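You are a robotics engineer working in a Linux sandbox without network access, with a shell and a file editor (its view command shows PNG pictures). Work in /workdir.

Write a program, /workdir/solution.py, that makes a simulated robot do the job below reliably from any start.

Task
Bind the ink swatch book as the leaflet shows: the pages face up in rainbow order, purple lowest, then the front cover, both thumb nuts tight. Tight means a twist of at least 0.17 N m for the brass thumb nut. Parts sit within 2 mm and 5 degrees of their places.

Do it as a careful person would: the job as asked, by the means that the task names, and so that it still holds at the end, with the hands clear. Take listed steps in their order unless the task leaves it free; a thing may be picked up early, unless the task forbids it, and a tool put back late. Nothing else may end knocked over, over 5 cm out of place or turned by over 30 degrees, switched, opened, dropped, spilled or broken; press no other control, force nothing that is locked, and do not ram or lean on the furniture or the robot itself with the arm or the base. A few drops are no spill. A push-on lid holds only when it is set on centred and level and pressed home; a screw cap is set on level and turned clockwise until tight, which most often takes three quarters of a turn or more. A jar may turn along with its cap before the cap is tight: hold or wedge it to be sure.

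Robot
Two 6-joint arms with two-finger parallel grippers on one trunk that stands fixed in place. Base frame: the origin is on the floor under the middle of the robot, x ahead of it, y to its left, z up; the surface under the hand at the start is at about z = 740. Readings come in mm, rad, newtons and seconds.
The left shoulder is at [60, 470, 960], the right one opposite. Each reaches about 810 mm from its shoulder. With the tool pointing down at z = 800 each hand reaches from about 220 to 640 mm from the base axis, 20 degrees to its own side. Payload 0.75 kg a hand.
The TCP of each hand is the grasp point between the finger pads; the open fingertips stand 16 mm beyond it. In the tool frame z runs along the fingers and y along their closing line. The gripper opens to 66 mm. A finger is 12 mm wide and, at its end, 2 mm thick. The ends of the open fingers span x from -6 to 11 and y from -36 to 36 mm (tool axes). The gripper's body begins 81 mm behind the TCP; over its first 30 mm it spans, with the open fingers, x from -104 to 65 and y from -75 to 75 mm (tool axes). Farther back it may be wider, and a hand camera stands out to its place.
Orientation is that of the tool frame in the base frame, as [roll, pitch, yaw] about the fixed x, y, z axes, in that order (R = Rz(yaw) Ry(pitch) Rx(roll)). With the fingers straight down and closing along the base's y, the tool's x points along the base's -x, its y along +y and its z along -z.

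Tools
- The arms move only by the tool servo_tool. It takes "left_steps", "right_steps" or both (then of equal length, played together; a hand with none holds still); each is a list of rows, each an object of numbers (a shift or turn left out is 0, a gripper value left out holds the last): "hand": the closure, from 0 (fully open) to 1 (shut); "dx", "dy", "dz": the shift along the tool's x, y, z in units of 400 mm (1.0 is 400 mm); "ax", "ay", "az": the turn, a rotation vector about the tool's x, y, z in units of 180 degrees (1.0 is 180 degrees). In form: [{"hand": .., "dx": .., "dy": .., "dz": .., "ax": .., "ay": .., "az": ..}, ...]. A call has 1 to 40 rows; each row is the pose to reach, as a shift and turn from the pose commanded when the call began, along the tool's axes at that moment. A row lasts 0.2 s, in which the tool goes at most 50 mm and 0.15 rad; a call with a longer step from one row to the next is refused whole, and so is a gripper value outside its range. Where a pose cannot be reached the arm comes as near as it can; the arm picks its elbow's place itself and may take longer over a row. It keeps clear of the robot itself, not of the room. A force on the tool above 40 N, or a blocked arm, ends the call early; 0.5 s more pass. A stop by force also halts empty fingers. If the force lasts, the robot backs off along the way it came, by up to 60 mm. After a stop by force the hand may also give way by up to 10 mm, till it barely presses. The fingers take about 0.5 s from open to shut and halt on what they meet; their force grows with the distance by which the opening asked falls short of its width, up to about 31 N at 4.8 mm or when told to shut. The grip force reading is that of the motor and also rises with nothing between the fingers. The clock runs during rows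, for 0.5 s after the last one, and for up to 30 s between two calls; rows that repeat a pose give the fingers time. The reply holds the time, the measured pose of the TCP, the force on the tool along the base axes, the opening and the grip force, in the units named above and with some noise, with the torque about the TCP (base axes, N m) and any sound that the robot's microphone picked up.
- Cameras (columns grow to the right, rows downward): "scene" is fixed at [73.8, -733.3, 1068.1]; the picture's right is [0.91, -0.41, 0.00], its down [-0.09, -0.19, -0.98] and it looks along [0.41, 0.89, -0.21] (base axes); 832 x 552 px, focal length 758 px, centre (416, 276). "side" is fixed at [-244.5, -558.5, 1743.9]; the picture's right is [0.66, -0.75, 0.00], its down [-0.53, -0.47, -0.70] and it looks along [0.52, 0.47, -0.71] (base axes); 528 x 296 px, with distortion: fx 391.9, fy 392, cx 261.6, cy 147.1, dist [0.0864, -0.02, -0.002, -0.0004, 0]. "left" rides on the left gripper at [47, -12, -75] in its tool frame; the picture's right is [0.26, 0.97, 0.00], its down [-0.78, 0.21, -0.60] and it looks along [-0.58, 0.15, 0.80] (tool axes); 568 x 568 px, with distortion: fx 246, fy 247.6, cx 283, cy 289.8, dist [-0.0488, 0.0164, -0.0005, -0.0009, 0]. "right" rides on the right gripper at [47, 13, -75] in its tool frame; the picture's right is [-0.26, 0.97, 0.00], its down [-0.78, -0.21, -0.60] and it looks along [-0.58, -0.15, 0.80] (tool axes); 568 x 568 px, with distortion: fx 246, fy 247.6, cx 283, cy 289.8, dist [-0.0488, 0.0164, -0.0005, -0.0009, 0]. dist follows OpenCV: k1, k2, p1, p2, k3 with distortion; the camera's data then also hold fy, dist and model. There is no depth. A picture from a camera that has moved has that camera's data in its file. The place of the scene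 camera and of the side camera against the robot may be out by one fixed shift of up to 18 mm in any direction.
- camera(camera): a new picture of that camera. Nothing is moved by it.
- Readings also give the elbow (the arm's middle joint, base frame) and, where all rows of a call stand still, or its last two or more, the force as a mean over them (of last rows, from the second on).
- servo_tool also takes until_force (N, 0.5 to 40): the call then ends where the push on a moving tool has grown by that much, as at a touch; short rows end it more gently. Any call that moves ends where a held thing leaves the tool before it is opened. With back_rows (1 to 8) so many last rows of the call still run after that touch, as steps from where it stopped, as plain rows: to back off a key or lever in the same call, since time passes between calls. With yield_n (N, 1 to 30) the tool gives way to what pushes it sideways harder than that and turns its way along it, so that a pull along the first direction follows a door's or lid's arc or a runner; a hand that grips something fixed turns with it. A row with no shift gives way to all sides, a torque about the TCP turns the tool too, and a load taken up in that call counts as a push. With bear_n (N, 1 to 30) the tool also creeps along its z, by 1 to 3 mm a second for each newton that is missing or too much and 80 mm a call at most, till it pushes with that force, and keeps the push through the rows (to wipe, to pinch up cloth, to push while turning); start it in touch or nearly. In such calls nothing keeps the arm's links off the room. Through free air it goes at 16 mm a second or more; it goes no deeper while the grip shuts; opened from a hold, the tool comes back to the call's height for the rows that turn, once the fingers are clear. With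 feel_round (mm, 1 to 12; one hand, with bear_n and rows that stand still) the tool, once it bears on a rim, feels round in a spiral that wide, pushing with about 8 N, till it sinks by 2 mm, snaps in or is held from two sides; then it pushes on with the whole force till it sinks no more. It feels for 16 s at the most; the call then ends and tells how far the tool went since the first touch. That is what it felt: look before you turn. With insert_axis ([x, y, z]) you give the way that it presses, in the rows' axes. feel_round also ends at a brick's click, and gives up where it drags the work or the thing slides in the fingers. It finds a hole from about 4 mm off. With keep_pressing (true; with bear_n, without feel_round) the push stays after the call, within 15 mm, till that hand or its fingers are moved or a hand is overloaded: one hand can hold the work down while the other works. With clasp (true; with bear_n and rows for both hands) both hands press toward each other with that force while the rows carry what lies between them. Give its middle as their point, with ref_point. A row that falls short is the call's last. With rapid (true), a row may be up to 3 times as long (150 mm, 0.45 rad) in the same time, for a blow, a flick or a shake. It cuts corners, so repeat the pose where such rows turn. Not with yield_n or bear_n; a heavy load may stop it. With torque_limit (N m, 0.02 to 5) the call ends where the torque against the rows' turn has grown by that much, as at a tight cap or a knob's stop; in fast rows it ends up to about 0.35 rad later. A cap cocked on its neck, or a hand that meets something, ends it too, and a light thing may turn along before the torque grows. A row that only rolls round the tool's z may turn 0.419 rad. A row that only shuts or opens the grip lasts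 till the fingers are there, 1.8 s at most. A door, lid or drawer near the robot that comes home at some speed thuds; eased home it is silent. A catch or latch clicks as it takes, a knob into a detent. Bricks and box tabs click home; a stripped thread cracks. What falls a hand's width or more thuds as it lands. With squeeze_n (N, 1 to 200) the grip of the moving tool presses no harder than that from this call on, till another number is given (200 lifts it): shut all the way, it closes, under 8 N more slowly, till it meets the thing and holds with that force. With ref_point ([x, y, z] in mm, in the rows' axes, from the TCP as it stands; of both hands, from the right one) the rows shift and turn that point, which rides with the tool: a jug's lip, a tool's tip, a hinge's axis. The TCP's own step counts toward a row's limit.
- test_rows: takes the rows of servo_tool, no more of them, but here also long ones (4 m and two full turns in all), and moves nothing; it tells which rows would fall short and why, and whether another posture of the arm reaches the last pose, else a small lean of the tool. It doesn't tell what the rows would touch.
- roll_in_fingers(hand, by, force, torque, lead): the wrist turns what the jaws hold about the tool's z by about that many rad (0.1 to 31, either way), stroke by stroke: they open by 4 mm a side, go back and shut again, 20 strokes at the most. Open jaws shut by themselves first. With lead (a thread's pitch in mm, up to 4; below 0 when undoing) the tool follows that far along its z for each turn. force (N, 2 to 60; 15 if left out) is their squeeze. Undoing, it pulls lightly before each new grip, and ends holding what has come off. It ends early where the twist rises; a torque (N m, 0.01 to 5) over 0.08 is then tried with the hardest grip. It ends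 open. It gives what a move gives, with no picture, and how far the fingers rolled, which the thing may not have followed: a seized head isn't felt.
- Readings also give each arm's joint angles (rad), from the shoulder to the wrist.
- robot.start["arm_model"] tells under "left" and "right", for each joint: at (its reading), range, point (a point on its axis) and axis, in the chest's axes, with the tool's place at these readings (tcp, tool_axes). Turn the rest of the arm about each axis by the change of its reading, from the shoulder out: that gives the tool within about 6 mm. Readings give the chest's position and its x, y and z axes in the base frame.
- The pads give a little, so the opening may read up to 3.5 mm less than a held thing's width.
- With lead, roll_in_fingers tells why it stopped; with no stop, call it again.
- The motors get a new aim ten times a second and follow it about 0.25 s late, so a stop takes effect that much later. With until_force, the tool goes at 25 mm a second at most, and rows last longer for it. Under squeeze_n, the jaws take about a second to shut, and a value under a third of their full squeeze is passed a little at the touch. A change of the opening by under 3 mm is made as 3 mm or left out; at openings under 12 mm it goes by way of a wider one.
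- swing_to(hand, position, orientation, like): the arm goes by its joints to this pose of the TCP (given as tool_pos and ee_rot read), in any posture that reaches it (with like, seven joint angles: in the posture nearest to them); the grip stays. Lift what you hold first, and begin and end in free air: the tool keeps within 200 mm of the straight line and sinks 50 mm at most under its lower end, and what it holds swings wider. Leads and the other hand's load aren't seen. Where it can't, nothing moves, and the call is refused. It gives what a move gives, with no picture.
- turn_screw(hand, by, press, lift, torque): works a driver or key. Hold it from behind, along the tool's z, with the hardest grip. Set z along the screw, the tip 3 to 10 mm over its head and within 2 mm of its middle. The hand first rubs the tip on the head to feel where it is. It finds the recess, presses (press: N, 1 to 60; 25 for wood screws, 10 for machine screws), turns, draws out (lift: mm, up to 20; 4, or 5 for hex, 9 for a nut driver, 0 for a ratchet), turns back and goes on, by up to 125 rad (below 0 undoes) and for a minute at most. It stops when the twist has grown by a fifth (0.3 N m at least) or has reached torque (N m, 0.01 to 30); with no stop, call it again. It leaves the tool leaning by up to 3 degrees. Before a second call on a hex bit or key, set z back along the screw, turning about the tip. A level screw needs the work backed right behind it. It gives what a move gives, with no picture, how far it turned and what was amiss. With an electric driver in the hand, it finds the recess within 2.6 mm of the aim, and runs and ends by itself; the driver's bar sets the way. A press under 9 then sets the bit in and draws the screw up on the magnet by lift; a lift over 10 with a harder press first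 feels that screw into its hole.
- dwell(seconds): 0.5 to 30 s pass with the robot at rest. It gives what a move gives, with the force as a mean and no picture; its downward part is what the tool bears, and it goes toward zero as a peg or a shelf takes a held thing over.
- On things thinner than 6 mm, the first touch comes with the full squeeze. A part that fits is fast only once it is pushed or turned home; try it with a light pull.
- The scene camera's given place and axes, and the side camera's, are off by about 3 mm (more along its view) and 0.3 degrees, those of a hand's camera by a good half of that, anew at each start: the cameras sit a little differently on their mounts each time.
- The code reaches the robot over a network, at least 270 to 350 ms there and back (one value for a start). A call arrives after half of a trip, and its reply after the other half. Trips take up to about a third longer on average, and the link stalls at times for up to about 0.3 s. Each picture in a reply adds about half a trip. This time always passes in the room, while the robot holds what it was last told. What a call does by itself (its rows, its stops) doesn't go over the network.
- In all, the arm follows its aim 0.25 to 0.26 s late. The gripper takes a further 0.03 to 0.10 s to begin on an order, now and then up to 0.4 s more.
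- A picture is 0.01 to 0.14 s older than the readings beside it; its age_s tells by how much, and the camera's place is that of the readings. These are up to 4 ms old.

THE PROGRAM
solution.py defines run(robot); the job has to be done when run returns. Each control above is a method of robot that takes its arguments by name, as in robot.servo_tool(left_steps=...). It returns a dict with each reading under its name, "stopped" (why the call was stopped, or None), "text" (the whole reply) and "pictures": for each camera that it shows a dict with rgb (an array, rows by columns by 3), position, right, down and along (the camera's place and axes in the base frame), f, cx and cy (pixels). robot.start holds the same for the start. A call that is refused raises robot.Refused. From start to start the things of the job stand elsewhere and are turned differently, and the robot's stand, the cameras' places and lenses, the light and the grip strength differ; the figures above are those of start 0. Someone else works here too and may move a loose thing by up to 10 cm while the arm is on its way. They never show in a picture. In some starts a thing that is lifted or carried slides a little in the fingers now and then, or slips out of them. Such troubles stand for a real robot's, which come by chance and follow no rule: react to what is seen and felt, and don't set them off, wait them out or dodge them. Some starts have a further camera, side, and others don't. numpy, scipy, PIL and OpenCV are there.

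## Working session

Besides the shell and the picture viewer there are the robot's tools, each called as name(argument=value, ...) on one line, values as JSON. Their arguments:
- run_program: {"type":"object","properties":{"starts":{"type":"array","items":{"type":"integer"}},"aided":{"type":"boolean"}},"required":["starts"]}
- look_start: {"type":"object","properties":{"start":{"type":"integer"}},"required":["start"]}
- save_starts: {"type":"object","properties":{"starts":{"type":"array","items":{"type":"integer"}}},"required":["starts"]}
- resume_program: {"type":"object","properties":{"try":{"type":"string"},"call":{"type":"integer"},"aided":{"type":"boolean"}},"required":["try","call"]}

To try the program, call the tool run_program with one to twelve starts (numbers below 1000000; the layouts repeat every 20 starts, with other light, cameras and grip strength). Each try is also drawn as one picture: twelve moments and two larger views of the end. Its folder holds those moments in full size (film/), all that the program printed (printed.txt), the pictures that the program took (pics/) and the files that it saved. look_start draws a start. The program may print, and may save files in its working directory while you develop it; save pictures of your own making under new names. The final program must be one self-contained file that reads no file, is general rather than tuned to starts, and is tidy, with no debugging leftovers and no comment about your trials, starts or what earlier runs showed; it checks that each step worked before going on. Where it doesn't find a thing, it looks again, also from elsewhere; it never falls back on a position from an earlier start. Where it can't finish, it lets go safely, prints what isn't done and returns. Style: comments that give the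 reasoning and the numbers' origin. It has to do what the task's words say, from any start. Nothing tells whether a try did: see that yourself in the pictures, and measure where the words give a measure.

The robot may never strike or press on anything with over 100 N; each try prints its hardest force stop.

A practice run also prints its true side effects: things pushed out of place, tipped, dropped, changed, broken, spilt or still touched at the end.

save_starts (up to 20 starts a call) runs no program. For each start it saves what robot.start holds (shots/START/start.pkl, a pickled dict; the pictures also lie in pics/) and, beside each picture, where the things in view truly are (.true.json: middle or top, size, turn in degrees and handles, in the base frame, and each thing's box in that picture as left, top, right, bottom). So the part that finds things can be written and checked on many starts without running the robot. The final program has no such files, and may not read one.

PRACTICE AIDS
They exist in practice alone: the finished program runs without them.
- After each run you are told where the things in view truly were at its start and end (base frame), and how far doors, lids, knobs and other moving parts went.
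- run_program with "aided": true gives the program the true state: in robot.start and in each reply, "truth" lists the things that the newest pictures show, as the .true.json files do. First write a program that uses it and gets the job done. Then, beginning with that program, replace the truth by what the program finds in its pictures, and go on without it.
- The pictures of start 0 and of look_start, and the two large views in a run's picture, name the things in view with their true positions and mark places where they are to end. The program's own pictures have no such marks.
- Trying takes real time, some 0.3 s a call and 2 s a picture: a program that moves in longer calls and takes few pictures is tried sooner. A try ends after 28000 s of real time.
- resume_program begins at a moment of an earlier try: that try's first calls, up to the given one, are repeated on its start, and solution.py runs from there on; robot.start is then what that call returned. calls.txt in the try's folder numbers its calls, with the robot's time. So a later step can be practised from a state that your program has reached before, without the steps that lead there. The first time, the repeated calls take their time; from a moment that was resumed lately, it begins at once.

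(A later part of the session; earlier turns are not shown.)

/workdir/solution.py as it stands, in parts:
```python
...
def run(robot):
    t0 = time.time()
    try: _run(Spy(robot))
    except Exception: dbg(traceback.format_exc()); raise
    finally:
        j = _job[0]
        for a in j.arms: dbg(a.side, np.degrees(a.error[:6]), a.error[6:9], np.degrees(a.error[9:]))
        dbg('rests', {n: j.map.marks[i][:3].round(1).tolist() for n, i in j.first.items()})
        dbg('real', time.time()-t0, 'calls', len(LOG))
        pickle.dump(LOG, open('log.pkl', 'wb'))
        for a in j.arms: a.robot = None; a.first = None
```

```bash
cd /workdir && ls runs/008_start1 && sed -i 's/j.first.items/j.rests.items/' dev/z_debug.py && head -c 22000 runs/008_start1/dbg.txt
```

```text
calls.txt
dbg.txt
film
film.png
pics
printed.txt
solution.py
[   0.0]     saw green(0.93,[-0.   0.   0.1]) purple(0.94,[ 0. -0. -0.]) blue(0.96,[-0.1 -0.1  0.2]) cover(0.95,[-0.1 -0.   0.2]) red(0.94,[-0.2 -0.1  0.5]) yellow(0.96,[-0.1 -0.1  0.4]) | marks 6
[   0.0]     saw green(0.97,[ 0.2  0.  -0.1]) purple(0.95,[ 0.1 -0.1  0.3]) orange(1.00,[-0.  0.  0.]) | marks 7
[   7.8]    #4 picture left
[   7.8]     saw cover(0.89,[-0.   0.1  0. ]) book(0.74,[ 0. -0.  0.]) | marks 8
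[   7.8] BIND purple [424.11 -57.68 769.29] yaw -0.9 tilt [0. 0.] book [423.31 134.13 769.26] yaw 0.0 tilt [0. 0.]
[   7.8]   plan left [ 1. 12. 15.  0.] relay False
[  11.7]    #7 picture left
[  11.7]     saw orange(0.88,[ 2.6 -3.3 -3.5]) book(0.75,[ 0.1 -0.  -0. ]) | marks 9
[  16.6]    #10 picture left
[  16.6]     saw red(0.98,[-0.1 -0.1  0.2]) cover(0.97,[0.1 0.  0. ]) book(0.74,[ 0.1 -0.1 -0.4]) | marks 9
[  24.9]   approach left [423.95 -43.82 801.55] x 1 miss [ 1.6  -2.78  6.38 -0.05 -0.59 -0.06] lag [ -3.2   -5.74  32.82   9.78 -19.04  -7.21] #12 F [1.1, -0.8, 0.8] M [0.14, 0.04, 0.0] w 66.0 g 0.0
[  26.2]    #14 picture left
[  26.2]     saw purple(0.96,[0. 0. 0.]) | marks 9
[  36.6]   approach left [423.   -41.98 782.84] x 3 miss [-0.39  0.66  0.09 -0.    0.19  0.11] lag [ -2.02  -0.29  18.89   8.01 -15.61  -7.39] #17 F [-2.2, 2.3, 1.7] M [0.08, 0.07, -0.03] w 66.0 g 0.0
[  38.0]   lower 4.1 went [ 0.53 -0.52 -3.2  -0.17 -0.05 -0.02] #18 F [0.5, -0.6, 0.9] M [0.12, 0.03, -0.05] w 66.0 g 0.0
[  40.5]   shut went [-0.11  0.94 -3.76  0.11  0.28  0.08] #19 F [1.3, -2.3, 6.9] M [0.11, 0.12, -0.04] w 47.2 g 9.8
[  43.6]    #22 picture left
[  43.6]     saw  | marks 9
[  43.6]   held [422.68 -52.78 812.21] yaw -1.5 tilt [0.98 0.93] slip [ 0.14 -0.99  2.76 -0.4  -0.24 -0.27]
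[  50.3]   approach left [423.73 149.35 824.42] x 1 miss [-1.2  -0.37  2.01 -0.48 -0.3  -0.02] lag [-2.69  9.54  7.36  0.62 -5.57 -1.05] #24 F [0.5, -0.8, 1.0] M [0.04, 0.12, -0.03] w 47.2 g 9.8
[  51.6]    #26 picture left
[  51.6]     saw orange(1.00,[-0.9  1.3  1. ]) | marks 9
[  51.6]   held [422.25 135.22 816.65] yaw -1.3 tilt [-0.43 -0.39] slip [-0.    0.03 -0.11  0.05 -0.07 -0.  ]
[  55.8]   approach left [423.76 149.25 816.48] x 1 miss [ 0.28 -0.02  0.01  0.17  0.02 -0.05] lag [-3.19  8.01 10.83  4.39 -9.16 -3.86] #27 F [0.7, -0.1, 1.8] M [0.03, 0.09, -0.02] w 47.2 g 9.9
[  57.6]   lower 9.6 went [-0.13 -0.42 -9.07 -0.15  0.04 -0.1 ] #28 F [0.6, 0.3, 1.2] M [0.04, 0.05, -0.05] w 47.2 g 10.0
[  59.0]    #30 picture left
[  59.0]     saw orange(0.95,[-0.6  1.   0.6]) | marks 9
[  59.0]   held [423.56 135.23 797.71] yaw -1.5 tilt [0.15 0.29] slip [-0.    0.03  0.04  0.03  0.22 -0.03]
[  62.1]   lower 19.0 went [  0.23  -0.11 -18.9   -0.3    0.3   -0.02] #31 F [0.3, -0.6, 1.7] M [0.09, 0.1, -0.05] w 47.2 g 9.9
[  63.3]   open went [ 0.37  0.17 -0.8  -0.03 -0.33  0.24] #32 F [0.9, -0.3, 0.3] M [0.01, 0.11, 0.01] w 66.0 g 0.0
[  66.5]    #35 picture left
[  66.5]     saw purple(0.92,[0.  0.  0.1]) orange(0.99,[ 0.9 -2.1 -1.1]) cover(0.98,[-1.9  0.8  2.3]) | marks 10
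[  66.5] BIND purple [425.7  134.4  772.22] yaw -1.5 tilt [0. 0.] book [424.91 134.5  768.93] yaw -1.5 tilt [0. 0.]
[  66.5] BIND blue [517.37 321.38 766.93] yaw -1.3 tilt [0. 0.] book [424.91 134.5  768.93] yaw -1.5 tilt [0. 0.]
[  66.5]   plan left [1. 0. 0. 0.] relay False
[  72.9]   approach left [517.29 318.03 799.43] x 1 miss [-1.32 -2.28 -0.94 -0.44  0.03 -0.12] lag [-5.48  8.82  5.52 -4.52 -2.82  0.91] #37 F [0.2, -0.9, 1.1] M [0.02, 0.06, -0.03] w 66.0 g 0.2
[  74.2]    #39 picture left
[  74.2]     saw cover(0.79,[-0.4  0.4 -1. ]) blue(0.96,[ 0. -0.  0.]) | marks 10
[  78.2]   approach left [513.54 321.86 781.9 ] x 1 miss [-0.45  0.11 -0.8  -0.18  0.21  0.33] lag [-3.81  7.08  5.62 -9.63 -3.78 -0.26] #40 F [-0.3, 0.3, 1.2] M [0.04, 0.08, -0.02] w 66.0 g 0.0
[  79.7]   lower 3.2 went [ 0.2   0.04 -3.49 -0.02  0.01 -0.03] #41 F [0.5, 0.2, 1.5] M [0.04, 0.11, -0.04] w 66.0 g 0.0
[  82.1]   shut went [ 0.28  0.78 -0.4  -0.1  -0.09 -0.3 ] #42 F [0.7, -0.3, 3.4] M [-0.09, 0.03, 0.01] w 47.2 g 9.4
[  85.2]    #45 picture left
[  85.2]     saw cover(0.90,[ 0.1 -0.4 -1.2]) red(0.96,[0.3 0.1 0.7]) | marks 10
[  85.2]   held [513.18 323.88 824.48] yaw -0.5 tilt [-0.4   0.89] slip [ 0.23 -1.02  0.56  0.01  0.09 -0.06]
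[  91.9]   approach left [423.05 133.19 827.16] x 1 miss [ 2.11  1.25  1.18  0.27 -0.5   0.01] lag [-2.87  8.74  6.89  1.05 -3.54 -4.36] #47 F [0.3, 0.2, 0.9] M [0.06, 0.06, 0.02] w 47.2 g 9.6
[  93.2]    #49 picture left
[  93.2]     saw orange(1.00,[-0.  -0.7  0.3]) | marks 10
[  93.2]   held [425.37 136.99 818.03] yaw -0.5 tilt [ 0.28 -0.76] slip [-0.02  0.02 -0.13 -0.   -0.31  0.  ]
[  97.1]   approach left [423.19 133.11 818.96] x 1 miss [ 0.02 -0.23  0.4  -0.06  0.02 -0.14] lag [-2.74  9.16  7.61 -0.15 -4.2  -1.29] #50 F [0.0, -0.8, 1.3] M [0.04, 0.07, -0.05] w 47.2 g 9.1
[  99.0]   lower 9.9 went [ 0.14 -0.24 -9.96 -0.04 -0.08 -0.1 ] #51 F [0.7, -0.7, 1.4] M [0.04, 0.06, 0.02] w 47.2 g 9.1
[ 100.3]    #53 picture left
[ 100.3]     saw orange(1.00,[-0.2  0.4  0.7]) | marks 10
[ 100.3]   held [423.41 135.16 798.87] yaw -0.7 tilt [-0.06  0.21] slip [ 0.01  0.01  0.03  0.04  0.15 -0.01]
[ 104.1]   lower 19.6 went [ -0.32   1.03 -18.87   0.27   0.23   0.02] #54 F [-1.0, 0.8, 4.5] M [0.05, 0.0, 0.02] w 47.2 g 10.3
[ 105.3]   open went [ 0.38 -0.45 -0.27 -0.06 -0.17 -0.12] #55 F [-0.2, 0.4, 1.2] M [0.06, 0.11, 0.01] w 66.0 g 0.0
[ 108.5]    #58 picture left
[ 108.5]     saw blue(0.94,[0. 0. 0.]) orange(0.99,[ 0.5 -1.4 -0.4]) | marks 11
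[ 108.5] BIND blue [424.81 135.48 776.56] yaw -0.4 tilt [0. 0.] book [423.5  135.39 769.62] yaw -0.5 tilt [0. 0.]
[ 108.5] BIND green [335.04 -53.67 767.1 ] yaw -0.7 tilt [0. 0.] book [423.5  135.39 769.62] yaw -0.5 tilt [0. 0.]
[ 108.5]   plan left [ 1. 12.  0.  0.] relay False
[ 115.0]   approach left [335.15 -45.02 799.6 ] x 1 miss [ 1.84  1.18 -2.34  0.61 -0.02  0.3 ] lag [ -0.85  -4.65  27.03   5.28 -19.07  -5.68] #60 F [-0.4, 1.1, 0.2] M [0.08, 0.09, 0.01] w 66.0 g 0.1
[ 116.3]    #62 picture left
[ 116.3]     saw green(0.93,[-0. -0. -0.]) | marks 11
[ 120.2]   approach left [334.51 -45.68 782.19] x 1 miss [-0.53 -0.66  0.32 -0.2   0.01  0.15] lag [ -1.57  -2.55  23.93   3.45 -15.07  -8.62] #63 F [-0.2, 0.9, 1.0] M [0.08, 0.05, 0.0] w 66.0 g 0.0
[ 121.6]   lower 4.3 went [ 0.21  0.1  -4.4   0.01  0.01 -0.15] #64 F [-0.1, -1.4, 0.8] M [0.04, 0.06, -0.01] w 66.0 g 0.1
[ 124.1]   shut went [ 0.55  1.2  -4.38  0.17  0.01 -0.03] #65 F [-1.8, 2.1, 0.3] M [-0.11, -0.04, -0.03] w 47.2 g 9.6
[ 127.2]    #68 picture left
[ 127.2]     saw  | marks 11
[ 127.2]   held [334.64 -52.92 818.39] yaw -0.6 tilt [0.98 0.69] slip [ 0.21 -0.68  4.27 -0.4   0.14 -0.09]
[ 133.8]   approach left [423.36 144.57 823.99] x 1 miss [-1.7  -0.1   1.69 -0.31 -0.26 -0.45] lag [-3.64  8.08 10.75  2.32 -5.53 -2.33] #70 F [0.7, -0.2, 1.2] M [0.05, 0.07, -0.03] w 47.2 g 9.8
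[ 135.1]    #72 picture left
[ 135.1]     saw orange(1.00,[ 0.2 -0.4  0.1]) | marks 11
[ 135.1]   held [421.61 135.39 819.01] yaw -0.9 tilt [-0.32  0.16] slip [ 0.01  0.06  0.06 -0.01  0.41 -0.02]
[ 152.0]   approach left [423.3  144.5  815.44] x 5 miss [ 0.79 -0.18 -0.17  0.03  0.22 -0.01] lag [-1.52  7.1   9.8  -2.29 -4.65  1.39] #77 F [0.7, -0.2, 0.5] M [0.09, 0.07, -0.02] w 47.2 g 9.4
[ 154.0]   lower 9.3 went [-0.64  0.21 -8.9  -0.04  0.04 -0.09] #78 F [0.8, -0.6, 1.4] M [0.07, 0.07, -0.01] w 47.2 g 10.2
[ 155.4]    #80 picture left
[ 155.4]     saw orange(1.00,[-0.  -0.2 -0.2]) | marks 11
[ 155.4]   held [423.51 135.52 799.69] yaw -0.6 tilt [0.11 0.11] slip [-0.02  0.   -0.02  0.12 -0.26 -0.  ]
[ 158.1]   lower 13.0 went [  0.14  -0.07 -12.07  -0.05  -0.06  -0.12] #81 F [0.3, -0.7, 0.9] M [0.07, 0.06, 0.02] w 47.2 g 9.8
[ 159.6]   open went [-0.41  0.65 -1.78 -0.04 -0.12  0.37] #82 F [1.3, -0.2, 0.3] M [0.04, 0.09, 0.01] w 66.0 g 0.1
[ 162.7]    #85 picture left
[ 162.7]     saw green(0.93,[0. 0. 0.]) orange(0.99,[ 0.2 -1.4 -0.6]) | marks 12
[ 162.7] BIND green [423.61 135.91 779.07] yaw -0.6 tilt [0. 0.] book [423.6  135.25 769.87] yaw -0.5 tilt [0. 0.]
[ 162.7] BIND yellow [337.05 326.47 765.61] yaw -0.5 tilt [0. 0.] book [423.6  135.25 769.87] yaw -0.5 tilt [0. 0.]
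[ 162.7]   plan left [  1. -12.   0.   0.] relay False
[ 169.1]   approach left [336.92 311.12 798.11] x 1 miss [-0.27 -0.74  1.04 -0.27 -0.4  -0.3 ] lag [-3.57 13.54  4.32 -3.36  2.81  5.49] #87 F [0.6, -0.2, 0.6] M [0.03, 0.05, 0.0] w 66.0 g 0.0
[ 170.4]    #89 picture left
[ 170.4]     saw yellow(0.99,[ 0.  -0.   0.1]) | marks 12
[ 174.3]   approach left [337.64 310.96 780.86] x 1 miss [-0.54 -0.45 -0.19  0.07  0.14  0.06] lag [-5.49 12.37  5.42 -3.72  0.18  2.74] #90 F [-0.2, 0.3, 1.7] M [0.06, 0.08, -0.02] w 66.0 g 0.0
[ 175.8]   lower 3.8 went [ 0.26 -0.05 -3.18 -0.04 -0.09 -0.03] #91 F [-0.1, -0.3, 2.3] M [0.04, 0.09, -0.03] w 66.0 g 0.1
[ 178.4]   shut went [-0.95  0.57 -1.7  -0.12  0.52  0.33] #92 F [-1.2, 1.7, 0.7] M [0.0, -0.11, -0.01] w 47.2 g 10.0
[ 181.8]    #95 picture left
[ 181.8]     saw green(0.97,[-0.7  0.9  0.2]) red(0.95,[ 0.2 -0.  -0. ]) | marks 12
[ 181.8]   held [340.63 324.01 831.65] yaw -0.9 tilt [-1.1   0.04] slip [ 0.3  -0.15  1.28 -0.37  0.5  -0.26]
[ 188.3]   approach left [423.09 120.17 827.28] x 1 miss [ 1.68  2.49 -1.41  0.16  0.23  0.31] lag [ 0.71  8.61  7.1  -4.66 -2.65  3.96] #97 F [0.4, -0.2, 0.6] M [0.05, 0.07, 0.0] w 47.2 g 9.8
[ 189.7]    #99 picture left
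[ 189.7]     saw orange(1.00,[-0.3  0.9  0.9]) | marks 12
[ 189.7]   held [425.   138.3  816.32] yaw -0.2 tilt [0.18 0.3 ] slip [ 0.01  0.06 -0.06  0.02  0.06  0.  ]
[ 206.7]   approach left [423.07 120.11 818.85] x 5 miss [ 0.43 -0.32  0.48  0.02 -0.09  0.06] lag [-2.57  7.93  9.57  1.02 -3.33 -5.31] #104 F [0.8, -0.4, 1.4] M [0.1, 0.09, 0.0] w 47.2 g 9.5
[ 208.5]   lower 10.0 went [ -0.21   0.92 -10.1   -0.03   0.04  -0.11] #105 F [-0.2, -0.4, 1.1] M [0.07, 0.04, -0.02] w 47.2 g 9.5
[ 209.9]    #107 picture left
[ 209.9]     saw orange(1.00,[-0.6  2.   1.5]) | marks 12
[ 209.9]   held [423.69 136.3  799.65] yaw -0.5 tilt [-0.   -0.04] slip [-0.01 -0.01 -0.01  0.    0.01  0.  ]
[ 212.9]   lower 12.5 went [ -0.21  -0.09 -12.91   0.07   0.16  -0.11] #108 F [-0.7, 0.0, 1.9] M [0.1, 0.06, 0.01] w 47.2 g 9.3
[ 214.1]   open went [-0.6  -0.06 -0.65  0.    0.17 -0.  ] #109 F [-1.3, 1.0, 0.5] M [0.01, -0.03, 0.0] w 66.0 g 0.0
[ 217.4]    #112 picture left
[ 217.4]     saw yellow(0.95,[ 0. -0.  0.]) orange(1.00,[ 0.5 -0.5 -0.3]) | marks 13
[ 217.4] BIND yellow [423.71 136.28 782.86] yaw -0.6 tilt [0. 0.] book [423.58 135.4  770.27] yaw -0.5 tilt [0. 0.]
[ 217.4] BIND orange [509.53 -53.49 769.86] yaw -0.5 tilt [0. 0.] book [423.58 135.4  770.27] yaw -0.5 tilt [0. 0.]
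[ 217.4]   plan right [ -1. -28.  30.   0.] relay False
[ 227.4]    #116 picture right
[ 227.4]     saw cover(0.99,[-0.3 -0.1  0.4]) yellow(0.94,[-0.2 -0.2  0.4]) | marks 13
[ 232.3]    #119 picture right
[ 232.3]     saw cover(0.99,[-0.   0.1 -0.1]) yellow(0.93,[ 0.1  0.1 -0.3]) red(0.96,[0.1 0.4 0.4]) | marks 13
[ 240.2]   approach right [514.58 -82.02 804.13] x 1 miss [-0.05  3.73  8.42  0.53 -0.35  0.39] lag [-3.74  9.97  7.8  -2.71 -9.02 -0.1 ] #121 F [-0.3, 0.3, 1.7] M [-0.05, 0.04, -0.01] w 66.0 g 0.0
[ 241.6]    #123 picture right
[ 241.6]     saw orange(0.98,[ 0.2 -0.2 -0.2]) cover(0.90,[-0.1 -0.2  0.5]) | marks 13
[ 248.8]   approach right [516.94 -82.83 786.08] x 2 miss [ 0.21 -0.46 -0.2  -0.14  0.04  0.07] lag [ -3.38   9.01  -0.19   1.49 -14.8   -4.12] #125 F [-3.2, -2.1, 0.7] M [-0.07, 0.04, 0.06] w 66.0 g 0.1
[ 250.2]   lower 3.8 went [ 0.38  0.18 -4.12 -0.01  0.   -0.12] #126 F [-3.6, -2.4, 1.1] M [-0.05, 0.09, 0.03] w 66.0 g 0.0
[ 252.6]   shut went [ 2.47  1.03  0.6   0.62 -0.66 -0.17] #127 F [0.9, 0.7, -0.1] M [-0.05, 0.06, 0.05] w 47.6 g 9.6
[ 255.8]    #130 picture right
[ 255.8]     saw  | marks 13
[ 255.8]   held [515.39 -49.76 823.66] yaw -0.6 tilt [-0.14  1.89] slip [ 0.75  0.9  -0.3   0.15  0.92 -0.93]
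[ 262.3]   approach right [427.34 104.55 831.34] x 1 miss [ 3.57  2.29  3.91  0.36 -0.78  0.02] lag [ -2.95  -9.07  39.81  11.11 -29.53  -9.7 ] #132 F [1.2, 1.4, 1.1] M [-0.08, 0.02, 0.03] w 47.6 g 10.0
[ 263.7]    #134 picture right
[ 263.7]     saw cover(0.97,[-0.3  0.3  0.5]) | marks 13
[ 263.7]   held [431.73 140.28 821.97] yaw -0.0 tilt [ 0.74 -0.93] slip [-0.   -0.15  0.05  0.01  0.14  0.04]
[ 270.8]   approach right [427.31 104.79 822.66] x 2 miss [ 0.06 -0.13 -0.34  0.01 -0.11 -0.08] lag [-3.51  7.3  13.32  8.58 -6.55 -3.64] #136 F [1.1, 1.2, 1.9] M [-0.08, 0.05, 0.02] w 47.6 g 9.9
[ 272.7]   lower 9.4 went [  0.07   0.04 -10.81   0.16   0.18  -0.05] #137 F [-0.5, -0.6, 0.5] M [0.01, -0.02, 0.02] w 47.6 g 9.7
[ 274.0]    #139 picture right
[ 274.0]     saw  | marks 13
[ 274.0]   held [427.88 138.81 798.53] yaw -0.1 tilt [ 0.32 -0.36] slip [-0.    0.11 -0.13 -0.03 -0.23 -0.06]
[ 276.6]   lower 9.3 went [-0.16  0.14 -7.53 -0.07 -0.1  -0.08] #140 F [0.3, 1.6, 1.0] M [-0.06, 0.04, 0.03] w 47.6 g 9.8
[ 277.9]   open went [-0.14 -1.06 -3.04 -0.16  0.25  0.13] #141 F [-1.5, -2.0, 1.4] M [0.02, -0.05, 0.01] w 65.6 g 0.1
[ 281.1]    #144 picture right
[ 281.1]     saw cover(0.99,[-0.1  0.7  0. ]) orange(0.82,[ 0. -0.  0.]) red(0.95,[-0.4  0.7  0.8]) | marks 14
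[ 281.1] BIND orange [428.53 139.55 785.92] yaw 0.1 tilt [0. 0.] book [427.97 138.89 770.56] yaw 0.3 tilt [0. 0.]
[ 281.1] BIND red [427.6  329.5  767.34] yaw 0.2 tilt [0. 0.] book [427.97 138.89 770.56] yaw 0.3 tilt [0. 0.]
[ 281.1]   plan left [1. 0. 0. 0.] relay False
[ 292.8]   approach left [427.61 326.15 799.84] x 1 miss [-1.24 -1.57  0.54 -0.32  0.17 -0.47] lag [-4.19 10.23  7.86 -7.77 -4.66  7.38] #147 F [0.4, -1.3, 2.1] M [0.03, 0.11, -0.01] w 66.0 g 0.0
[ 294.1]    #149 picture left
[ 294.1]     saw cover(0.97,[-0.5  2.1  0.6]) orange(0.83,[ 0.3 -1.4  0.2]) red(0.97,[ 0.1 -0.1  0.1]) | marks 14
[ 298.1]   approach left [427.76 326.12 781.79] x 1 miss [-0.15  0.07 -0.94 -0.32  0.15  0.23] lag [ -1.05   8.1    7.29 -16.84  -2.51  13.14] #150 F [0.1, 0.1, 1.5] M [0.04, 0.05, -0.01] w 66.0 g 0.2
[ 299.5]   lower 3.1 went [-0.   -0.1  -2.58 -0.03 -0.1  -0.03] #151 F [0.8, 0.2, 1.9] M [0.04, 0.11, -0.02] w 66.0 g 0.0
[ 302.1]   shut went [-0.57  0.55 -1.02  0.11  0.24 -0.12] #152 F [-0.7, 0.6, 2.8] M [0.11, -0.02, 0.03] w 47.2 g 10.2
[ 305.3]    #155 picture left
[ 305.3]     saw orange(0.84,[-0.  -0.7 -0.3]) cover(1.00,[-0.3  1.6  0.2]) | marks 14
[ 305.3]   held [429.83 327.67 830.63] yaw 0.2 tilt [-0.49  0.15] slip [ 0.23 -0.14  0.63  0.11  0.18 -0.12]
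[ 311.9]   approach left [427.76 135.81 828.36] x 1 miss [ 1.67  1.49  0.16  0.72 -0.4   0.38] lag [-2.24  5.56 12.55 -0.97 -8.45 -1.89] #157 F [0.5, -0.6, 1.5] M [0.08, 0.06, -0.01] w 47.2 g 10.0
[ 313.2]    #159 picture left
[ 313.2]     saw  | marks 14
[ 313.2]   held [429.64 141.01 818.21] yaw 0.6 tilt [ 0.76 -0.42] slip [ 0.    0.08 -0.01 -0.07 -0.02 -0.02]
[ 323.6]   approach left [427.76 135.72 819.87] x 3 miss [ 0.17  0.02  0.06  0.15  0.03 -0.21] lag [-2.59  9.26  7.17  2.66 -4.49 -1.91] #162 F [0.9, -0.8, 1.9] M [0.07, 0.03, -0.01] w 47.2 g 9.4
[ 325.4]   lower 9.7 went [-0.32  0.03 -9.3  -0.03  0.04 -0.09] #163 F [-0.5, 0.1, 1.1] M [0.08, 0.04, -0.01] w 47.2 g 10.2
[ 326.8]    #165 picture left
[ 326.8]     saw  | marks 14
[ 326.8]   held [427.65 139.25 800.38] yaw -0.0 tilt [0.15 0.08] slip [ 0.   -0.01  0.01  0.04  0.01 -0.  ]
[ 329.1]   lower 7.4 went [ 0.28 -0.15 -6.99 -0.02  0.03 -0.06] #166 F [0.1, -0.1, 1.7] M [0.06, 0.07, 0.0] w 47.2 g 9.7
[ 330.5]   open went [-0.48  0.24 -1.74  0.09  0.22  0.22] #167 F [-1.3, 1.4, 1.9] M [-0.01, 0.04, -0.03] w 66.0 g 0.0
[ 333.7]    #170 picture left
[ 333.7]     saw red(0.85,[ 0.  -0.   0.1]) | marks 15
[ 333.7] BIND red [429.05 139.3  788.02] yaw 0.3 tilt [0. 0.] book [428.02 138.98 770.55] yaw 0.3 tilt [0. 0.]
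[ 333.7] BIND cover [519.9  140.02 769.21] yaw 0.1 tilt [0. 0.] book [428.02 138.98 770.55] yaw 0.3 tilt [0. 0.]
[ 333.7]   plan left [1. 0. 0. 0.] relay False
[ 339.7]   approach left [519.9  136.67 801.71] x 1 miss [-0.86 -1.34 -1.29 -0.38  0.42  0.13] lag [-2.01  4.93 11.16 -7.42 -6.33 -0.85] #172 F [1.1, -0.5, 1.3] M [0.05, 0.02, 0.0] w 66.0 g 0.0
[ 341.0]    #174 picture left
[ 341.0]     saw cover(0.91,[ 0.2 -0.1 -0.2]) | marks 15
[ 351.5]   approach left [520.78 136.08 783.69] x 3 miss [-0.16  0.51  0.6  -0.11  0.13 -0.01] lag [ -1.84   3.1   15.98  -6.16 -13.42   2.51] #177 F [1.1, -1.3, 0.9] M [0.0, 0.1, -0.01] w 66.0 g 0.1
[ 352.9]   lower 4.6 went [ 0.12 -0.24 -4.38 -0.02 -0.11  0.07] #178 F [0.3, -0.6, 0.7] M [0.04, 0.1, 0.01] w 66.0 g 0.0
[ 355.3]   shut went [-0.16  1.4  -1.77  0.18  0.01 -0.13] #179 F [-4.9, 2.9, 1.6] M [-0.08, -0.05, 0.02] w 47.2 g 9.7
[ 358.5]    #182 picture left
[ 358.5]     saw  | marks 15
[ 358.5]   held [520.15 138.78 820.95] yaw 0.2 tilt [0.58 0.79] slip [ 0.22 -1.67  1.35 -0.02 -0.23  0.04]
[ 364.5]   approach left [428.32 136.91 828.  ] x 1 miss [ 0.02  1.7   0.18  0.28 -0.22 -0.06] lag [ -1.78   6.63  10.13   0.85 -11.5    0.54] #184 F [-0.4, 0.8, 1.6] M [0.08, 0.03, 0.01] w 47.2 g 9.7
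[ 365.8]    #186 picture left
[ 365.8]     saw  | marks 15
[ 365.8]   held [428.55 140.52 818.65] yaw 0.2 tilt [ 0.38 -0.3 ] slip [-0.   -0.01  0.01  0.1  -0.08 -0.02]
[ 382.7]   approach left [428.34 136.93 819.5 ] x 5 miss [ 0.47 -0.18  0.2  -0.25  0.52 -0.01] lag [-0.31  6.9  13.11 -5.39 -8.95  5.19] #191 F [0.6, 0.3, 1.6] M [0.08, 0.04, -0.02] w 47.2 g 9.9
[ 384.6]   lower 9.7 went [-0.11  0.43 -9.7  -0.03  0.04 -0.1 ] #192 F [-0.2, -0.4, 0.9] M [0.06, 0.05, 0.01] w 47.2 g 10.3
[ 385.9]    #194 picture left
[ 385.9]     saw  | marks 15
[ 385.9]   held [428.71 139.04 800.4 ] yaw 0.1 tilt [-0.23  1.23] slip [ 0.02  0.05  0.05 -0.06  0.67  0.  ]
[ 388.0]   lower 3.3 went [-0.21  0.54 -3.68 -0.05 -0.11  0.35] #195 F [0.2, 0.0, 2.1] M [0.04, 0.04, -0.01] w 47.2 g 10.0
[ 389.2]   open went [ 0.22  0.16 -0.45  0.11 -0.11  0.  ] #196 F [0.0, -0.5, 0.9] M [0.09, 0.08, -0.05] w 66.0 g 0.0
[ 392.4]    #199 picture left
[ 392.4]     saw cover(0.90,[ 0.  -0.   0.1]) | marks 16
[ 392.4] BIND cover [428.56 139.05 791.66] yaw 0.5 tilt [0. 0.] book [428.55 138.56 770.93] yaw 0.2 tilt [0. 0.]
[ 392.4] FASTEN [14. 40.  0.] [442.37 178.62 804.93]
[ 397.5]    #202 picture left
[ 397.5]   nut_on None
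[ 401.3]    #205 picture left
[ 401.3]     saw cover(0.88,[-0.3  0.2  0.6]) | marks 16
[ 401.3]   nuts [array([341.04,  98.94, 769.31]), array([340.97, 178.59, 770.52])]
[ 407.4]   approach left [341.32 178.23 801.52] x 1 miss [-0.26  0.64  0.71  0.11 -0.23  0.12] lag [-1.75 10.77  9.28  0.38 -7.43 -2.28] #207 F [0.3, -0.1, 1.8] M [0.11, 0.03, -0.01] w 66.0 g 0.0
[ 408.8]    #209 picture left
[ 408.8]     saw  | marks 16
[ 412.6]   approach left [341.39 177.71 778.82] x 1 miss [ 0.45 -0.14  0.22  0.06 -0.17 -0.1 ] lag [-2.61 10.95 10.02  4.53 -7.03 -4.41] #210 F [0.9, 0.2, 2.0] M [0.06, 0.07, 0.02] w 66.0 g 0.1
[ 414.1]   lower 4.2 went [-0.37 -0.1  -4.2  -0.11 -0.05 -0.11] #211 F [-0.2, -1.7, 1.7] M [0.07, 0.08, -0.05] w 66.0 g 0.1
[ 418.3]   shut went [-0.95  0.4  -1.39 -0.16  0.33  0.17] #212 F [0.0, -1.0, 6.4] M [0.08, 0.03, 0.0] w 24.4 g 9.2
[ 421.7]    #215 picture left
[ 421.7]     saw  | marks 16
[ 421.7]   held [342.72 175.88 836.86] yaw 133.8 tilt [-0.27  0.03] slip [-0.11  0.02  2.97  0.06 -0.77  0.  ]
[ 427.6]   approach left [442.68 178.44 833.93] x 1 miss [-1.4  -0.36 -1.7   0.13  0.2  -0.13] lag [-4.89  8.43  8.18  4.18 -6.73 -4.26] #217 F [0.7, -0.5, 0.2] M [0.04, 0.09, 0.0] w 24.4 g 10.2
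[ 429.0]    #219 picture left
[ 429.0]     saw  | marks 16
[ 429.0]   held [440.87 178.23 827.52] yaw 142.7 tilt [0.6  0.48] slip [-0.14  0.23 -0.26 -0.2  -0.39 -0.  ]
[ 439.3]   approach left [442.69 178.74 825.69] x 3 miss [ 0.03  0.23 -0.07 -0.16  0.04  0.13] lag [-2.73 10.55  3.42 -2.8  -2.27  0.72] #222 F [0.3, -0.1, 0.4] M [0.05, 0.06, 0.0] w 24.4 g 9.8
[ 441.1]   lower 9.4 went [ 0.57 -0.17 -8.43 -0.13  0.1   0.03] #223 F [-0.1, 0.3, 6.7] M [0.1, 0.08, 0.02] w 24.4 g 9.8
[ 442.5]    #225 picture left
[ 442.5]     saw  | marks 16
[ 442.5]   held [443.2  178.61 812.56] yaw 143.0 tilt [0.22 1.03] slip [-0.19 -0.08 -0.23  0.13 -1.   -0.  ]
[ 444.3]   open went [-0.33 -0.38 -0.75 -0.13  0.11 -0.12] #226 F [0.3, -0.5, 2.2] M [0.1, 0.06, -0.02] w 40.4 g 0.1
[ 444.3] FASTEN [14. 40.  0.] [442.4  178.63 804.89]
[ 447.7]    #229 picture left
[ 447.7]   nut_on 6.171823285684468
[ 455.3]   approach left [442.8  178.32 829.89] x 1 miss [ 0.77 -0.22  0.89  0.17 -0.28 -0.06] lag [-4.36 11.02  5.97  3.35 -3.18 -2.77] #231 F [1.9, 0.0, 1.5] M [0.05, 0.07, -0.04] w 40.4 g 0.1
[ 471.6]   approach left [442.8  178.32 814.89] x 5 miss [ 0.14  0.66 -0.47  0.    0.33  0.28] lag [-2.65  9.31  6.   -0.73 -5.71 -3.47] #236 F [0.0, -0.5, 1.3] M [0.07, 0.07, 0.03] w 40.4 g 0.1
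[ 474.1]   shut went [-0.23 -0.3  -0.73 -0.13  0.02 -0.41] #237 F [-1.9, 1.8, 1.1] M [0.0, -0.1, 0.0] w 23.6 g 9.4
[ 480.4]   stroke None [443.45 179.97 812.85] q-aim [-1.77 -4.54 -6.89  3.28  6.24  5.37] #239 F [1.4, -0.8, 5.4] M [0.07, 0.04, 0.02] w 22.8 g 9.9
[ 481.6]   open went [-0.37 -0.53 -0.28  0.11 -0.05 -0.28] #240 F [1.4, 0.4, 0.8] M [0.03, 0.04, -0.03] w 39.6 g 0.0
[ 488.1]   approach left [442.8  178.32 814.89] x 1 miss [-0.41 -0.15  0.79 -0.21 -0.14 -0.23] lag [-2.76 13.76  0.78 -2.53 -0.84  1.45] #242 F [0.2, 0.1, 1.5] M [0.07, 0.08, 0.0] w 39.6 g 0.1
[ 490.5]   shut went [-0.5   0.37 -1.78  0.01  0.34 -0.13] #243 F [0.0, 1.1, 3.0] M [0.05, 0.04, 0.05] w 24.0 g 10.3
[ 496.8]   stroke None [443.28 180.07 813.17] q-aim [-0.95 -9.06 -2.75  3.17  4.33  6.27] #245 F [-0.5, 0.2, 2.7] M [0.05, 0.02, 0.05] w 23.6 g 9.8
[ 498.1]   open went [ 0.01  0.18 -0.38  0.04 -0.06 -0.35] #246 F [-0.8, 1.6, 0.5] M [0.01, 0.08, 0.04] w 39.6 g 0.1
[ 507.8]   approach left [442.8  178.32 814.89] x 2 miss [ 0.39 -0.01  0.26 -0.23  0.01  0.17] lag [-3.62 10.42  7.06 -1.07 -5.16 -2.26] #249 F [1.5, -0.8, 1.4] M [0.06, 0.06, -0.04] w 39.6 g 0.1
[ 510.2]   shut went [-0.13  0.12 -1.95 -0.12  0.14 -0.13] #250 F [0.6, -0.1, 7.1] M [0.06, 0.1, 0.02] w 24.4 g 10.1
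[ 516.4]   stroke None [443.3
```

View /workdir/runs/008_start1/film.png

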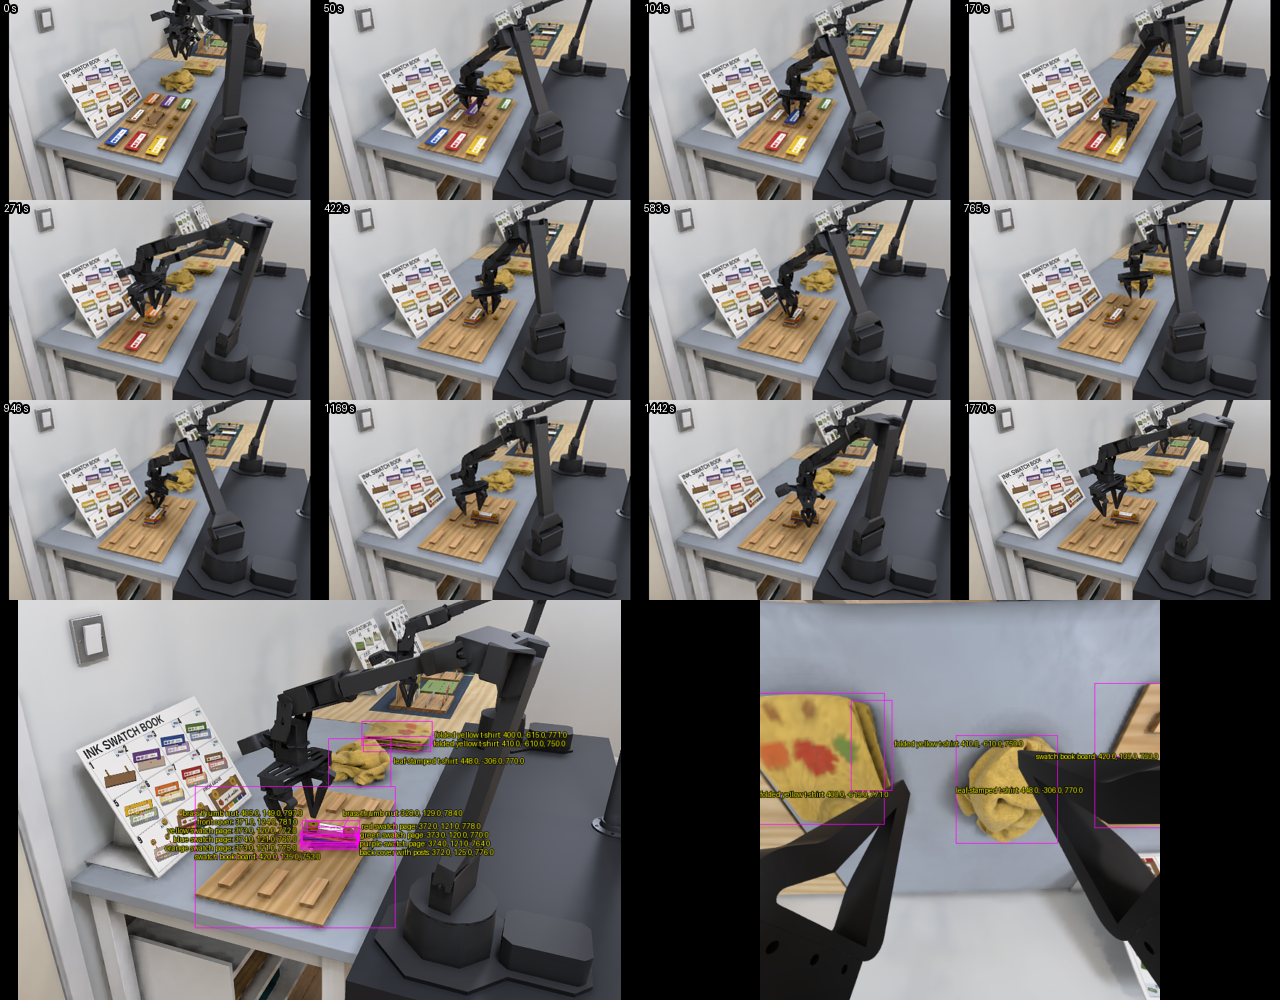

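```bash
cd /workdir && awk -F'[][]' '$2>510 && $2<1010' runs/008_start1/dbg.txt | grep -v -e 'open went' -e 'shut went' -e 'saw  |' | cut -c1-190 | head -120; grep -n real runs/008_start1/dbg.txt; tail -5 runs/008_start1/dbg.txt; sed -n 236,245p runs/008_start1/calls.txt | cut -c1-400
```

```text
[ 516.4]   stroke None [443.32 179.51 812.48] q-aim [ 0.21 -7.03 -3.91  3.48 -1.36  8.98] #252 F [1.7, -1.9, 4.6] M [0.05, -0.01, -0.02] w 24.4 g 9.6
[ 533.9]   approach left [442.8  178.32 814.89] x 4 miss [ 0.13 -0.37 -0.08 -0.05 -0.14 -0.23] lag [-4.11 12.13  3.61  0.76 -0.84 -1.3 ] #258 F [0.2, -0.3, 1.4] M [0.07, 0.06, -0.04] w 40.4 
[ 542.8]   stroke None [442.93 180.1  811.81] q-aim [-0.87 -6.06 -2.81  4.65 -0.11  4.84] #261 F [0.7, -0.9, 2.5] M [0.06, 0.01, 0.03] w 22.8 g 9.9
[ 550.5]   approach left [442.8  178.32 814.89] x 1 miss [ 0.05  0.45 -0.76  0.05  0.29  0.17] lag [-2.32  8.77  6.9  -2.01 -5.42 -1.  ] #264 F [-0.2, -0.2, 1.4] M [0.09, 0.07, 0.02] w 39.6 
[ 559.2]   stroke None [443.04 179.04 811.44] q-aim [-0.14 -1.11 -7.73  4.98  2.51  8.36] #267 F [0.9, -0.4, 2.9] M [0.04, -0.01, -0.03] w 24.0 g 9.5
[ 570.2]   approach left [442.8  178.32 814.89] x 2 miss [-0.52 -0.26  0.33  0.18 -0.06 -0.17] lag [-3.93  8.52  9.68 -1.73 -8.74 -0.84] #271 F [0.8, -0.3, 1.9] M [0.05, 0.05, -0.01] w 40.0 
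[ 578.9]   stroke None [442.63 179.63 812.36] q-aim [ 1.1  -5.48 -5.4   4.38  3.56  5.96] #274 F [0.9, -0.9, 3.1] M [0.05, 0.02, 0.05] w 24.0 g 9.9
[ 586.7]   approach left [442.8  178.32 814.89] x 1 miss [-0.11  0.55  0.1  -0.22 -0.14 -0.07] lag [-2.46 12.35  2.87 -3.71 -1.56  2.95] #277 F [0.8, -0.5, 1.3] M [0.07, 0.09, 0.01] w 40.0 g
[ 595.3]   stroke None [442.65 179.25 812.23] q-aim [ 0.04 -6.97 -2.51  6.87  0.45  7.44] #280 F [0.2, 0.8, 3.1] M [0.02, -0.05, 0.05] w 22.8 g 10.1
[ 609.5]   approach left [442.8  178.32 814.89] x 3 miss [ 0.26 -0.37  0.35  0.09 -0.15  0.06] lag [-3.16  9.55  6.27  0.35 -5.73 -0.68] #285 F [0.2, -0.8, 0.8] M [0.08, 0.08, 0.0] w 39.6 g 
[ 618.2]   stroke None [443.02 179.37 812.82] q-aim [-0.65 -5.13 -6.35  4.79  5.02  7.74] #288 F [-0.1, -0.7, 3.2] M [0.07, 0.05, -0.02] w 24.0 g 9.9
[ 635.7]   approach left [442.8  178.32 814.89] x 4 miss [-0.24  0.18 -1.21  0.09  0.1  -0.01] lag [-2.76  6.91  8.17 -2.58 -8.8  -0.45] #294 F [-0.6, 0.2, 0.7] M [0.05, 0.05, -0.03] w 40.0 
[ 644.4]   stroke None [442.55 179.64 811.14] q-aim [-0.04 -0.63 -5.21  5.47  3.96  2.32] #297 F [0.6, 1.1, 0.2] M [0.04, -0.08, 0.05] w 24.0 g 9.9
[ 658.6]   approach left [442.8  178.32 814.89] x 3 miss [-0.53  0.24  0.24  0.14 -0.1  -0.12] lag [-2.91  9.33  7.43  0.13 -4.42  0.04] #302 F [0.0, -1.0, 1.1] M [0.05, 0.07, -0.05] w 40.0 
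[ 667.3]   stroke None [442.73 180.14 813.06] q-aim [-0.92 -8.25 -2.2   2.5   0.16  6.18] #305 F [-2.0, 1.9, 0.4] M [0.01, -0.07, 0.0] w 22.8 g 10.4
[ 675.0]   approach left [442.8  178.32 814.89] x 1 miss [-0.4  -0.08  0.23 -0.15  0.17  0.17] lag [-1.89 10.09  6.88 -4.43 -5.4   0.46] #308 F [0.3, -1.4, 1.1] M [0.04, 0.06, -0.02] w 39.6 
[ 683.6]   stroke None [443.1  180.3  811.92] q-aim [-0.72 -5.01 -4.73  1.68  2.66  9.8 ] #311 F [2.4, -1.1, 3.9] M [0.07, 0.01, 0.0] w 24.0 g 9.6
[ 691.3]   approach left [442.8  178.32 814.89] x 1 miss [-0.26  0.06  0.61  0.02 -0.06 -0.11] lag [-2.5  12.23  5.28 -3.3  -5.31  1.28] #314 F [0.5, -0.8, 1.4] M [0.05, 0.09, -0.02] w 39.6 
[ 700.0]   stroke None [442.93 179.13 812.96] q-aim [ 0.13 -8.82 -4.05  5.89  2.58  6.56] #317 F [-2.2, 1.1, 1.7] M [-0.04, -0.07, 0.02] w 24.0 g 10.3
[ 707.7]   approach left [442.8  178.32 814.89] x 1 miss [ 0.05 -0.14 -0.59  0.06 -0.02 -0.06] lag [-3.11 10.66  5.94 -2.14 -4.67  1.21] #320 F [0.8, -0.9, 1.5] M [0.07, 0.07, 0.0] w 40.0 g 
[ 716.4]   stroke None [442.94 179.65 812.05] q-aim [-0.28 -5.47 -4.47  5.18  1.75  8.19] #323 F [0.8, -0.4, 1.4] M [0.02, -0.07, 0.06] w 22.8 g 9.6
[ 724.1]   approach left [442.8  178.32 814.89] x 1 miss [ 0.42 -0.12  0.09 -0.08  0.    0.28] lag [-2.3  10.11  7.29 -3.48 -4.64 -2.28] #326 F [1.0, 0.5, 1.1] M [0.08, 0.06, -0.03] w 39.6 g
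[ 734.9]   stroke None [449.83 191.63 811.98] q-aim [-23.32  -4.53  -5.72 -11.72   9.01   8.3 ] #329 F [3.7, 6.8, 5.4] M [0.08, 0.1, 0.07] w 9.2 g 12.3
[ 745.8]   approach left [442.8  178.32 814.89] x 2 miss [ 0.03 -0.42 -0.42 -0.03  0.05  0.05] lag [-3.16 10.76  5.41 -1.29 -2.93 -3.04] #333 F [0.7, -0.4, 1.5] M [0.08, 0.05, -0.03] w 40.0 
[ 752.2]    #335 servo_tool stopped in row 11 (left hand): the torque grew by the amount asked; the commanded pose is now the measured one ['stopped in row 11 (left hand): the torque grew by
[ 752.2]   stroke stopped in row 11 (left hand): the torque grew by the amount asked; the commanded pose is now the measured one [441.37 181.57 811.98] q-aim [0. 0. 0. 0. 0. 0.] #335 F [-3.5
[ 756.8]    #339 picture left
[ 756.8]   nut_on 0.15074812178238517
[ 756.8] FASTEN [ 14. -40.   0.] [442.75  98.63 804.89]
[ 760.7]    #342 picture left
[ 760.7]   nut_on None
[ 764.6]    #345 picture left
[ 764.6]   nuts [array([340.99,  98.21, 768.82])]
[ 770.3]   approach left [341.3   97.81 799.82] x 1 miss [ 4.31 -0.6   1.05  0.28 -0.91  0.61] lag [ -3.27   7.33  16.07  17.9   -4.56 -24.89] #347 F [1.1, -0.4, 0.7] M [0.09, 0.01, 0.01] w 
[ 771.6]    #349 picture left
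[ 775.5]   approach left [341.44  97.61 779.39] x 1 miss [-0.25  0.6   0.82 -0.1  -0.11 -0.1 ] lag [ -3.08  12.03  10.31  18.4   -0.88 -23.28] #350 F [-0.5, -0.4, 1.4] M [0.1, 0.03, 0.01] w 
[ 777.0]   lower 4.8 went [-0.14  0.25 -5.31 -0.02  0.03 -0.05] #351 F [1.0, -1.0, 1.6] M [0.1, 0.04, -0.02] w 40.4 g 0.1
[ 782.8]    #355 picture left
[ 782.8]   held [345.18  96.62 832.81] yaw 127.7 tilt [0.65 0.03] slip [-0.92  0.08  2.48  0.09 -0.77 -0.  ]
[ 788.7]   approach left [442.46  99.01 834.41] x 1 miss [-1.22 -0.59 -0.99 -0.54  0.56 -0.25] lag [ -0.31  11.98   6.78   3.6    2.04 -10.87] #357 F [0.7, -0.4, 1.4] M [0.06, 0.06, -0.01] w
[ 790.0]    #359 picture left
[ 790.0]   held [441.2   98.46 829.1 ] yaw 135.8 tilt [-0.09  1.35] slip [ 0.31 -0.04  0.61  0.22 -0.77  0.  ]
[ 797.2]   approach left [442.6   98.79 825.3 ] x 2 miss [ 0.1   0.13 -0.01  0.12  0.11 -0.02] lag [ -1.17   8.52  12.9    9.3   -5.02 -17.  ] #361 F [0.5, -0.6, 0.5] M [0.08, 0.01, -0.01] w
[ 799.6]   lower 9.5 went [-0.48  0.58 -7.83  0.03  0.15 -0.19] #362 F [-3.7, 3.1, 5.2] M [-0.02, -0.03, -0.03] w 24.0 g 9.3
[ 800.9]    #364 picture left
[ 800.9]   held [442.56  99.06 813.54] yaw 135.7 tilt [0.62 1.07] slip [-0.21  0.04 -0.    0.17 -1.    0.  ]
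[ 802.7] FASTEN [ 14. -40.   0.] [442.75  98.63 804.89]
[ 805.9]    #368 picture left
[ 805.9]   nut_on 6.404172715559639
[ 813.6]   approach left [443.11  98.28 829.89] x 1 miss [-0.35 -0.95  0.88 -0.29  0.18  0.14] lag [ -0.69   9.14  14.81   3.03  -6.32 -16.83] #370 F [0.7, -0.5, 1.3] M [0.04, 0.11, -0.02] w
[ 823.3]   approach left [443.11  98.28 814.89] x 3 miss [-0.42  0.05  0.01 -0.37  0.07  0.18] lag [ -0.05  12.75   8.6    5.34  -1.23 -15.25] #373 F [0.1, -0.8, 1.0] M [0.06, 0.04, -0.01] w
[ 832.0]   stroke None [443.06  99.66 812.83] q-aim [ -2.69 -11.13  -4.2   -2.49  -1.87  21.19] #376 F [-0.6, 0.2, 3.4] M [0.0, 0.01, 0.02] w 22.8 g 9.5
[ 839.7]   approach left [443.11  98.28 814.89] x 1 miss [ 0.49 -0.19 -0.57  0.24 -0.04  0.03] lag [ -1.01   8.43  14.86   9.16  -5.46 -18.28] #379 F [0.6, 0.3, 0.9] M [0.03, 0.05, 0.02] w 3
[ 848.9]   stroke None [442.58  98.91 810.25] q-aim [ 0.59 -2.35 -9.76 -8.08 -2.94 28.78] #382 F [0.0, -0.6, 4.0] M [-0.03, -0.04, 0.06] w 23.6 g 10.0
[ 856.6]   approach left [443.11  98.28 814.89] x 1 miss [-0.46  0.2   0.6  -0.04 -0.12 -0.21] lag [ -1.67  12.52   9.22  10.13  -1.91 -15.66] #385 F [1.1, -0.1, 1.0] M [0.08, 0.06, -0.01] w
[ 865.9]   stroke None [443.72  99.75 813.13] q-aim [ -2.7  -12.28  -3.2   -5.45  -4.76  22.19] #388 F [1.3, -0.4, 3.3] M [0.03, 0.07, 0.04] w 24.4 g 9.6
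[ 873.6]   approach left [443.11  98.28 814.89] x 1 miss [ 0.27 -0.16  0.18  0.14  0.09  0.04] lag [ -1.77   9.66  15.36  10.85  -7.95 -16.8 ] #391 F [0.8, -1.0, 1.4] M [0.07, 0.03, -0.01] w
[ 882.3]   stroke None [444.13  99.34 810.93] q-aim [ -2.56  -4.04 -11.75  -6.01  -1.77  24.01] #394 F [3.3, -2.7, 2.9] M [0.0, -0.01, 0.05] w 22.8 g 9.5
[ 890.0]   approach left [443.11  98.28 814.89] x 1 miss [ 0.04  0.09 -0.47 -0.02 -0.17 -0.04] lag [ -2.28  10.78  11.51  12.75  -2.84 -17.26] #397 F [0.4, -1.2, 0.7] M [0.04, 0.05, -0.02] w
[ 899.2]   stroke None [439.59  96.   812.61] q-aim [ 5.21 -8.24 -8.14  1.08  0.48 21.44] #400 F [-1.8, -0.2, 5.5] M [0.05, 0.01, 0.02] w 23.6 g 9.3
[ 913.6]   approach left [443.11  98.28 814.89] x 3 miss [ 0.07 -0.08 -0.1   0.14  0.02 -0.19] lag [ -1.92   9.47  14.05  10.3   -5.11 -15.49] #405 F [0.3, -1.3, 1.4] M [0.1, 0.08, -0.02] w 
[ 922.4]   stroke None [445.25 101.35 810.58] q-aim [-5.86 -5.06 -6.77 -7.58 -6.61 20.91] #408 F [3.3, -1.7, 6.8] M [0.09, 0.12, 0.01] w 22.8 g 9.4
[ 936.5]   approach left [443.11  98.28 814.89] x 3 miss [ 0.44 -0.22 -0.78 -0.    0.27  0.09] lag [ -0.27   7.67  15.51   4.5   -5.9  -16.02] #413 F [-1.4, 0.8, 1.8] M [0.07, 0.08, -0.01] w
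[ 946.2]   stroke None [437.21  94.08 811.67] q-aim [  9.09  -3.12 -12.72   8.92   4.61  26.1 ] #416 F [-4.0, -1.2, 8.2] M [-0.13, -0.01, 0.16] w 24.0 g 11.1
[ 966.9]   approach left [443.11  98.28 814.89] x 5 miss [ 0.03  0.42  0.7  -0.06 -0.07 -0.32] lag [ -1.36  13.23   8.47   9.3   -1.32 -16.18] #423 F [-0.5, -0.6, 1.4] M [0.09, 0.01, 0.01] w
[ 970.4] RECOVER <run_path>.Trouble: the nut is not on its post
[ 971.8] FASTEN [ 14. -40.   0.] [442.75  98.63 804.89]
[ 977.2]    #428 picture left
[ 977.2]   nut_on None
[ 980.9]    #431 picture left
[ 980.9]     saw cover(0.73,[-1.   0.   1.1]) | marks 17
[ 980.9]   nuts []
[ 985.3]    #434 picture left
[ 985.3]   nuts []
[ 990.2]    #437 picture left
[ 990.2]   nuts []
[ 994.7]    #440 picture left
[ 994.7]   nuts []
[ 999.2]    #443 picture left
[ 999.2]   nuts []
[1004.2]    #446 picture left
[1004.2]   nuts []
[1764.1]   open went [ 0.1  -0.61  0.1  -0.   -0.    0.01] #898 F [-1.5, 2.8, 0.3] M [-0.06, -0.06, 0.03] w 65.6 g 0.0
[1764.1] RECOVER <run_path>.Trouble: it failed again and again
[1765.1]   open went [-0.  -0.2 -0.  -0.  -0.   0. ] #899 F [-1.4, 2.1, -0.6] M [-0.09, 0.02, 0.0] w 65.6 g 0.0
[1769.3] left [ 1.09 -0.12 -0.08 -4.73 -1.29  0.39] [ 0.52 -1.9   0.16] [ 0.27 -0.33  0.07 -0.19  0.34 -0.  ]
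[1769.3] right [-0.52  0.12 -1.13  1.74 -1.54 -3.96] [-0.52  1.9  -0.16] [ 0.01 -0.14  0.01 -0.07 -0.03 -0.01]
236 471.6 s servo_tool
237 474.1 s servo_tool
238 479.4 s servo_tool
239 480.4 s servo_tool
240 481.6 s servo_tool
241 484.8 s servo_tool
242 488.1 s servo_tool
243 490.5 s servo_tool
244 495.8 s servo_tool
245 496.8 s servo_tool
```

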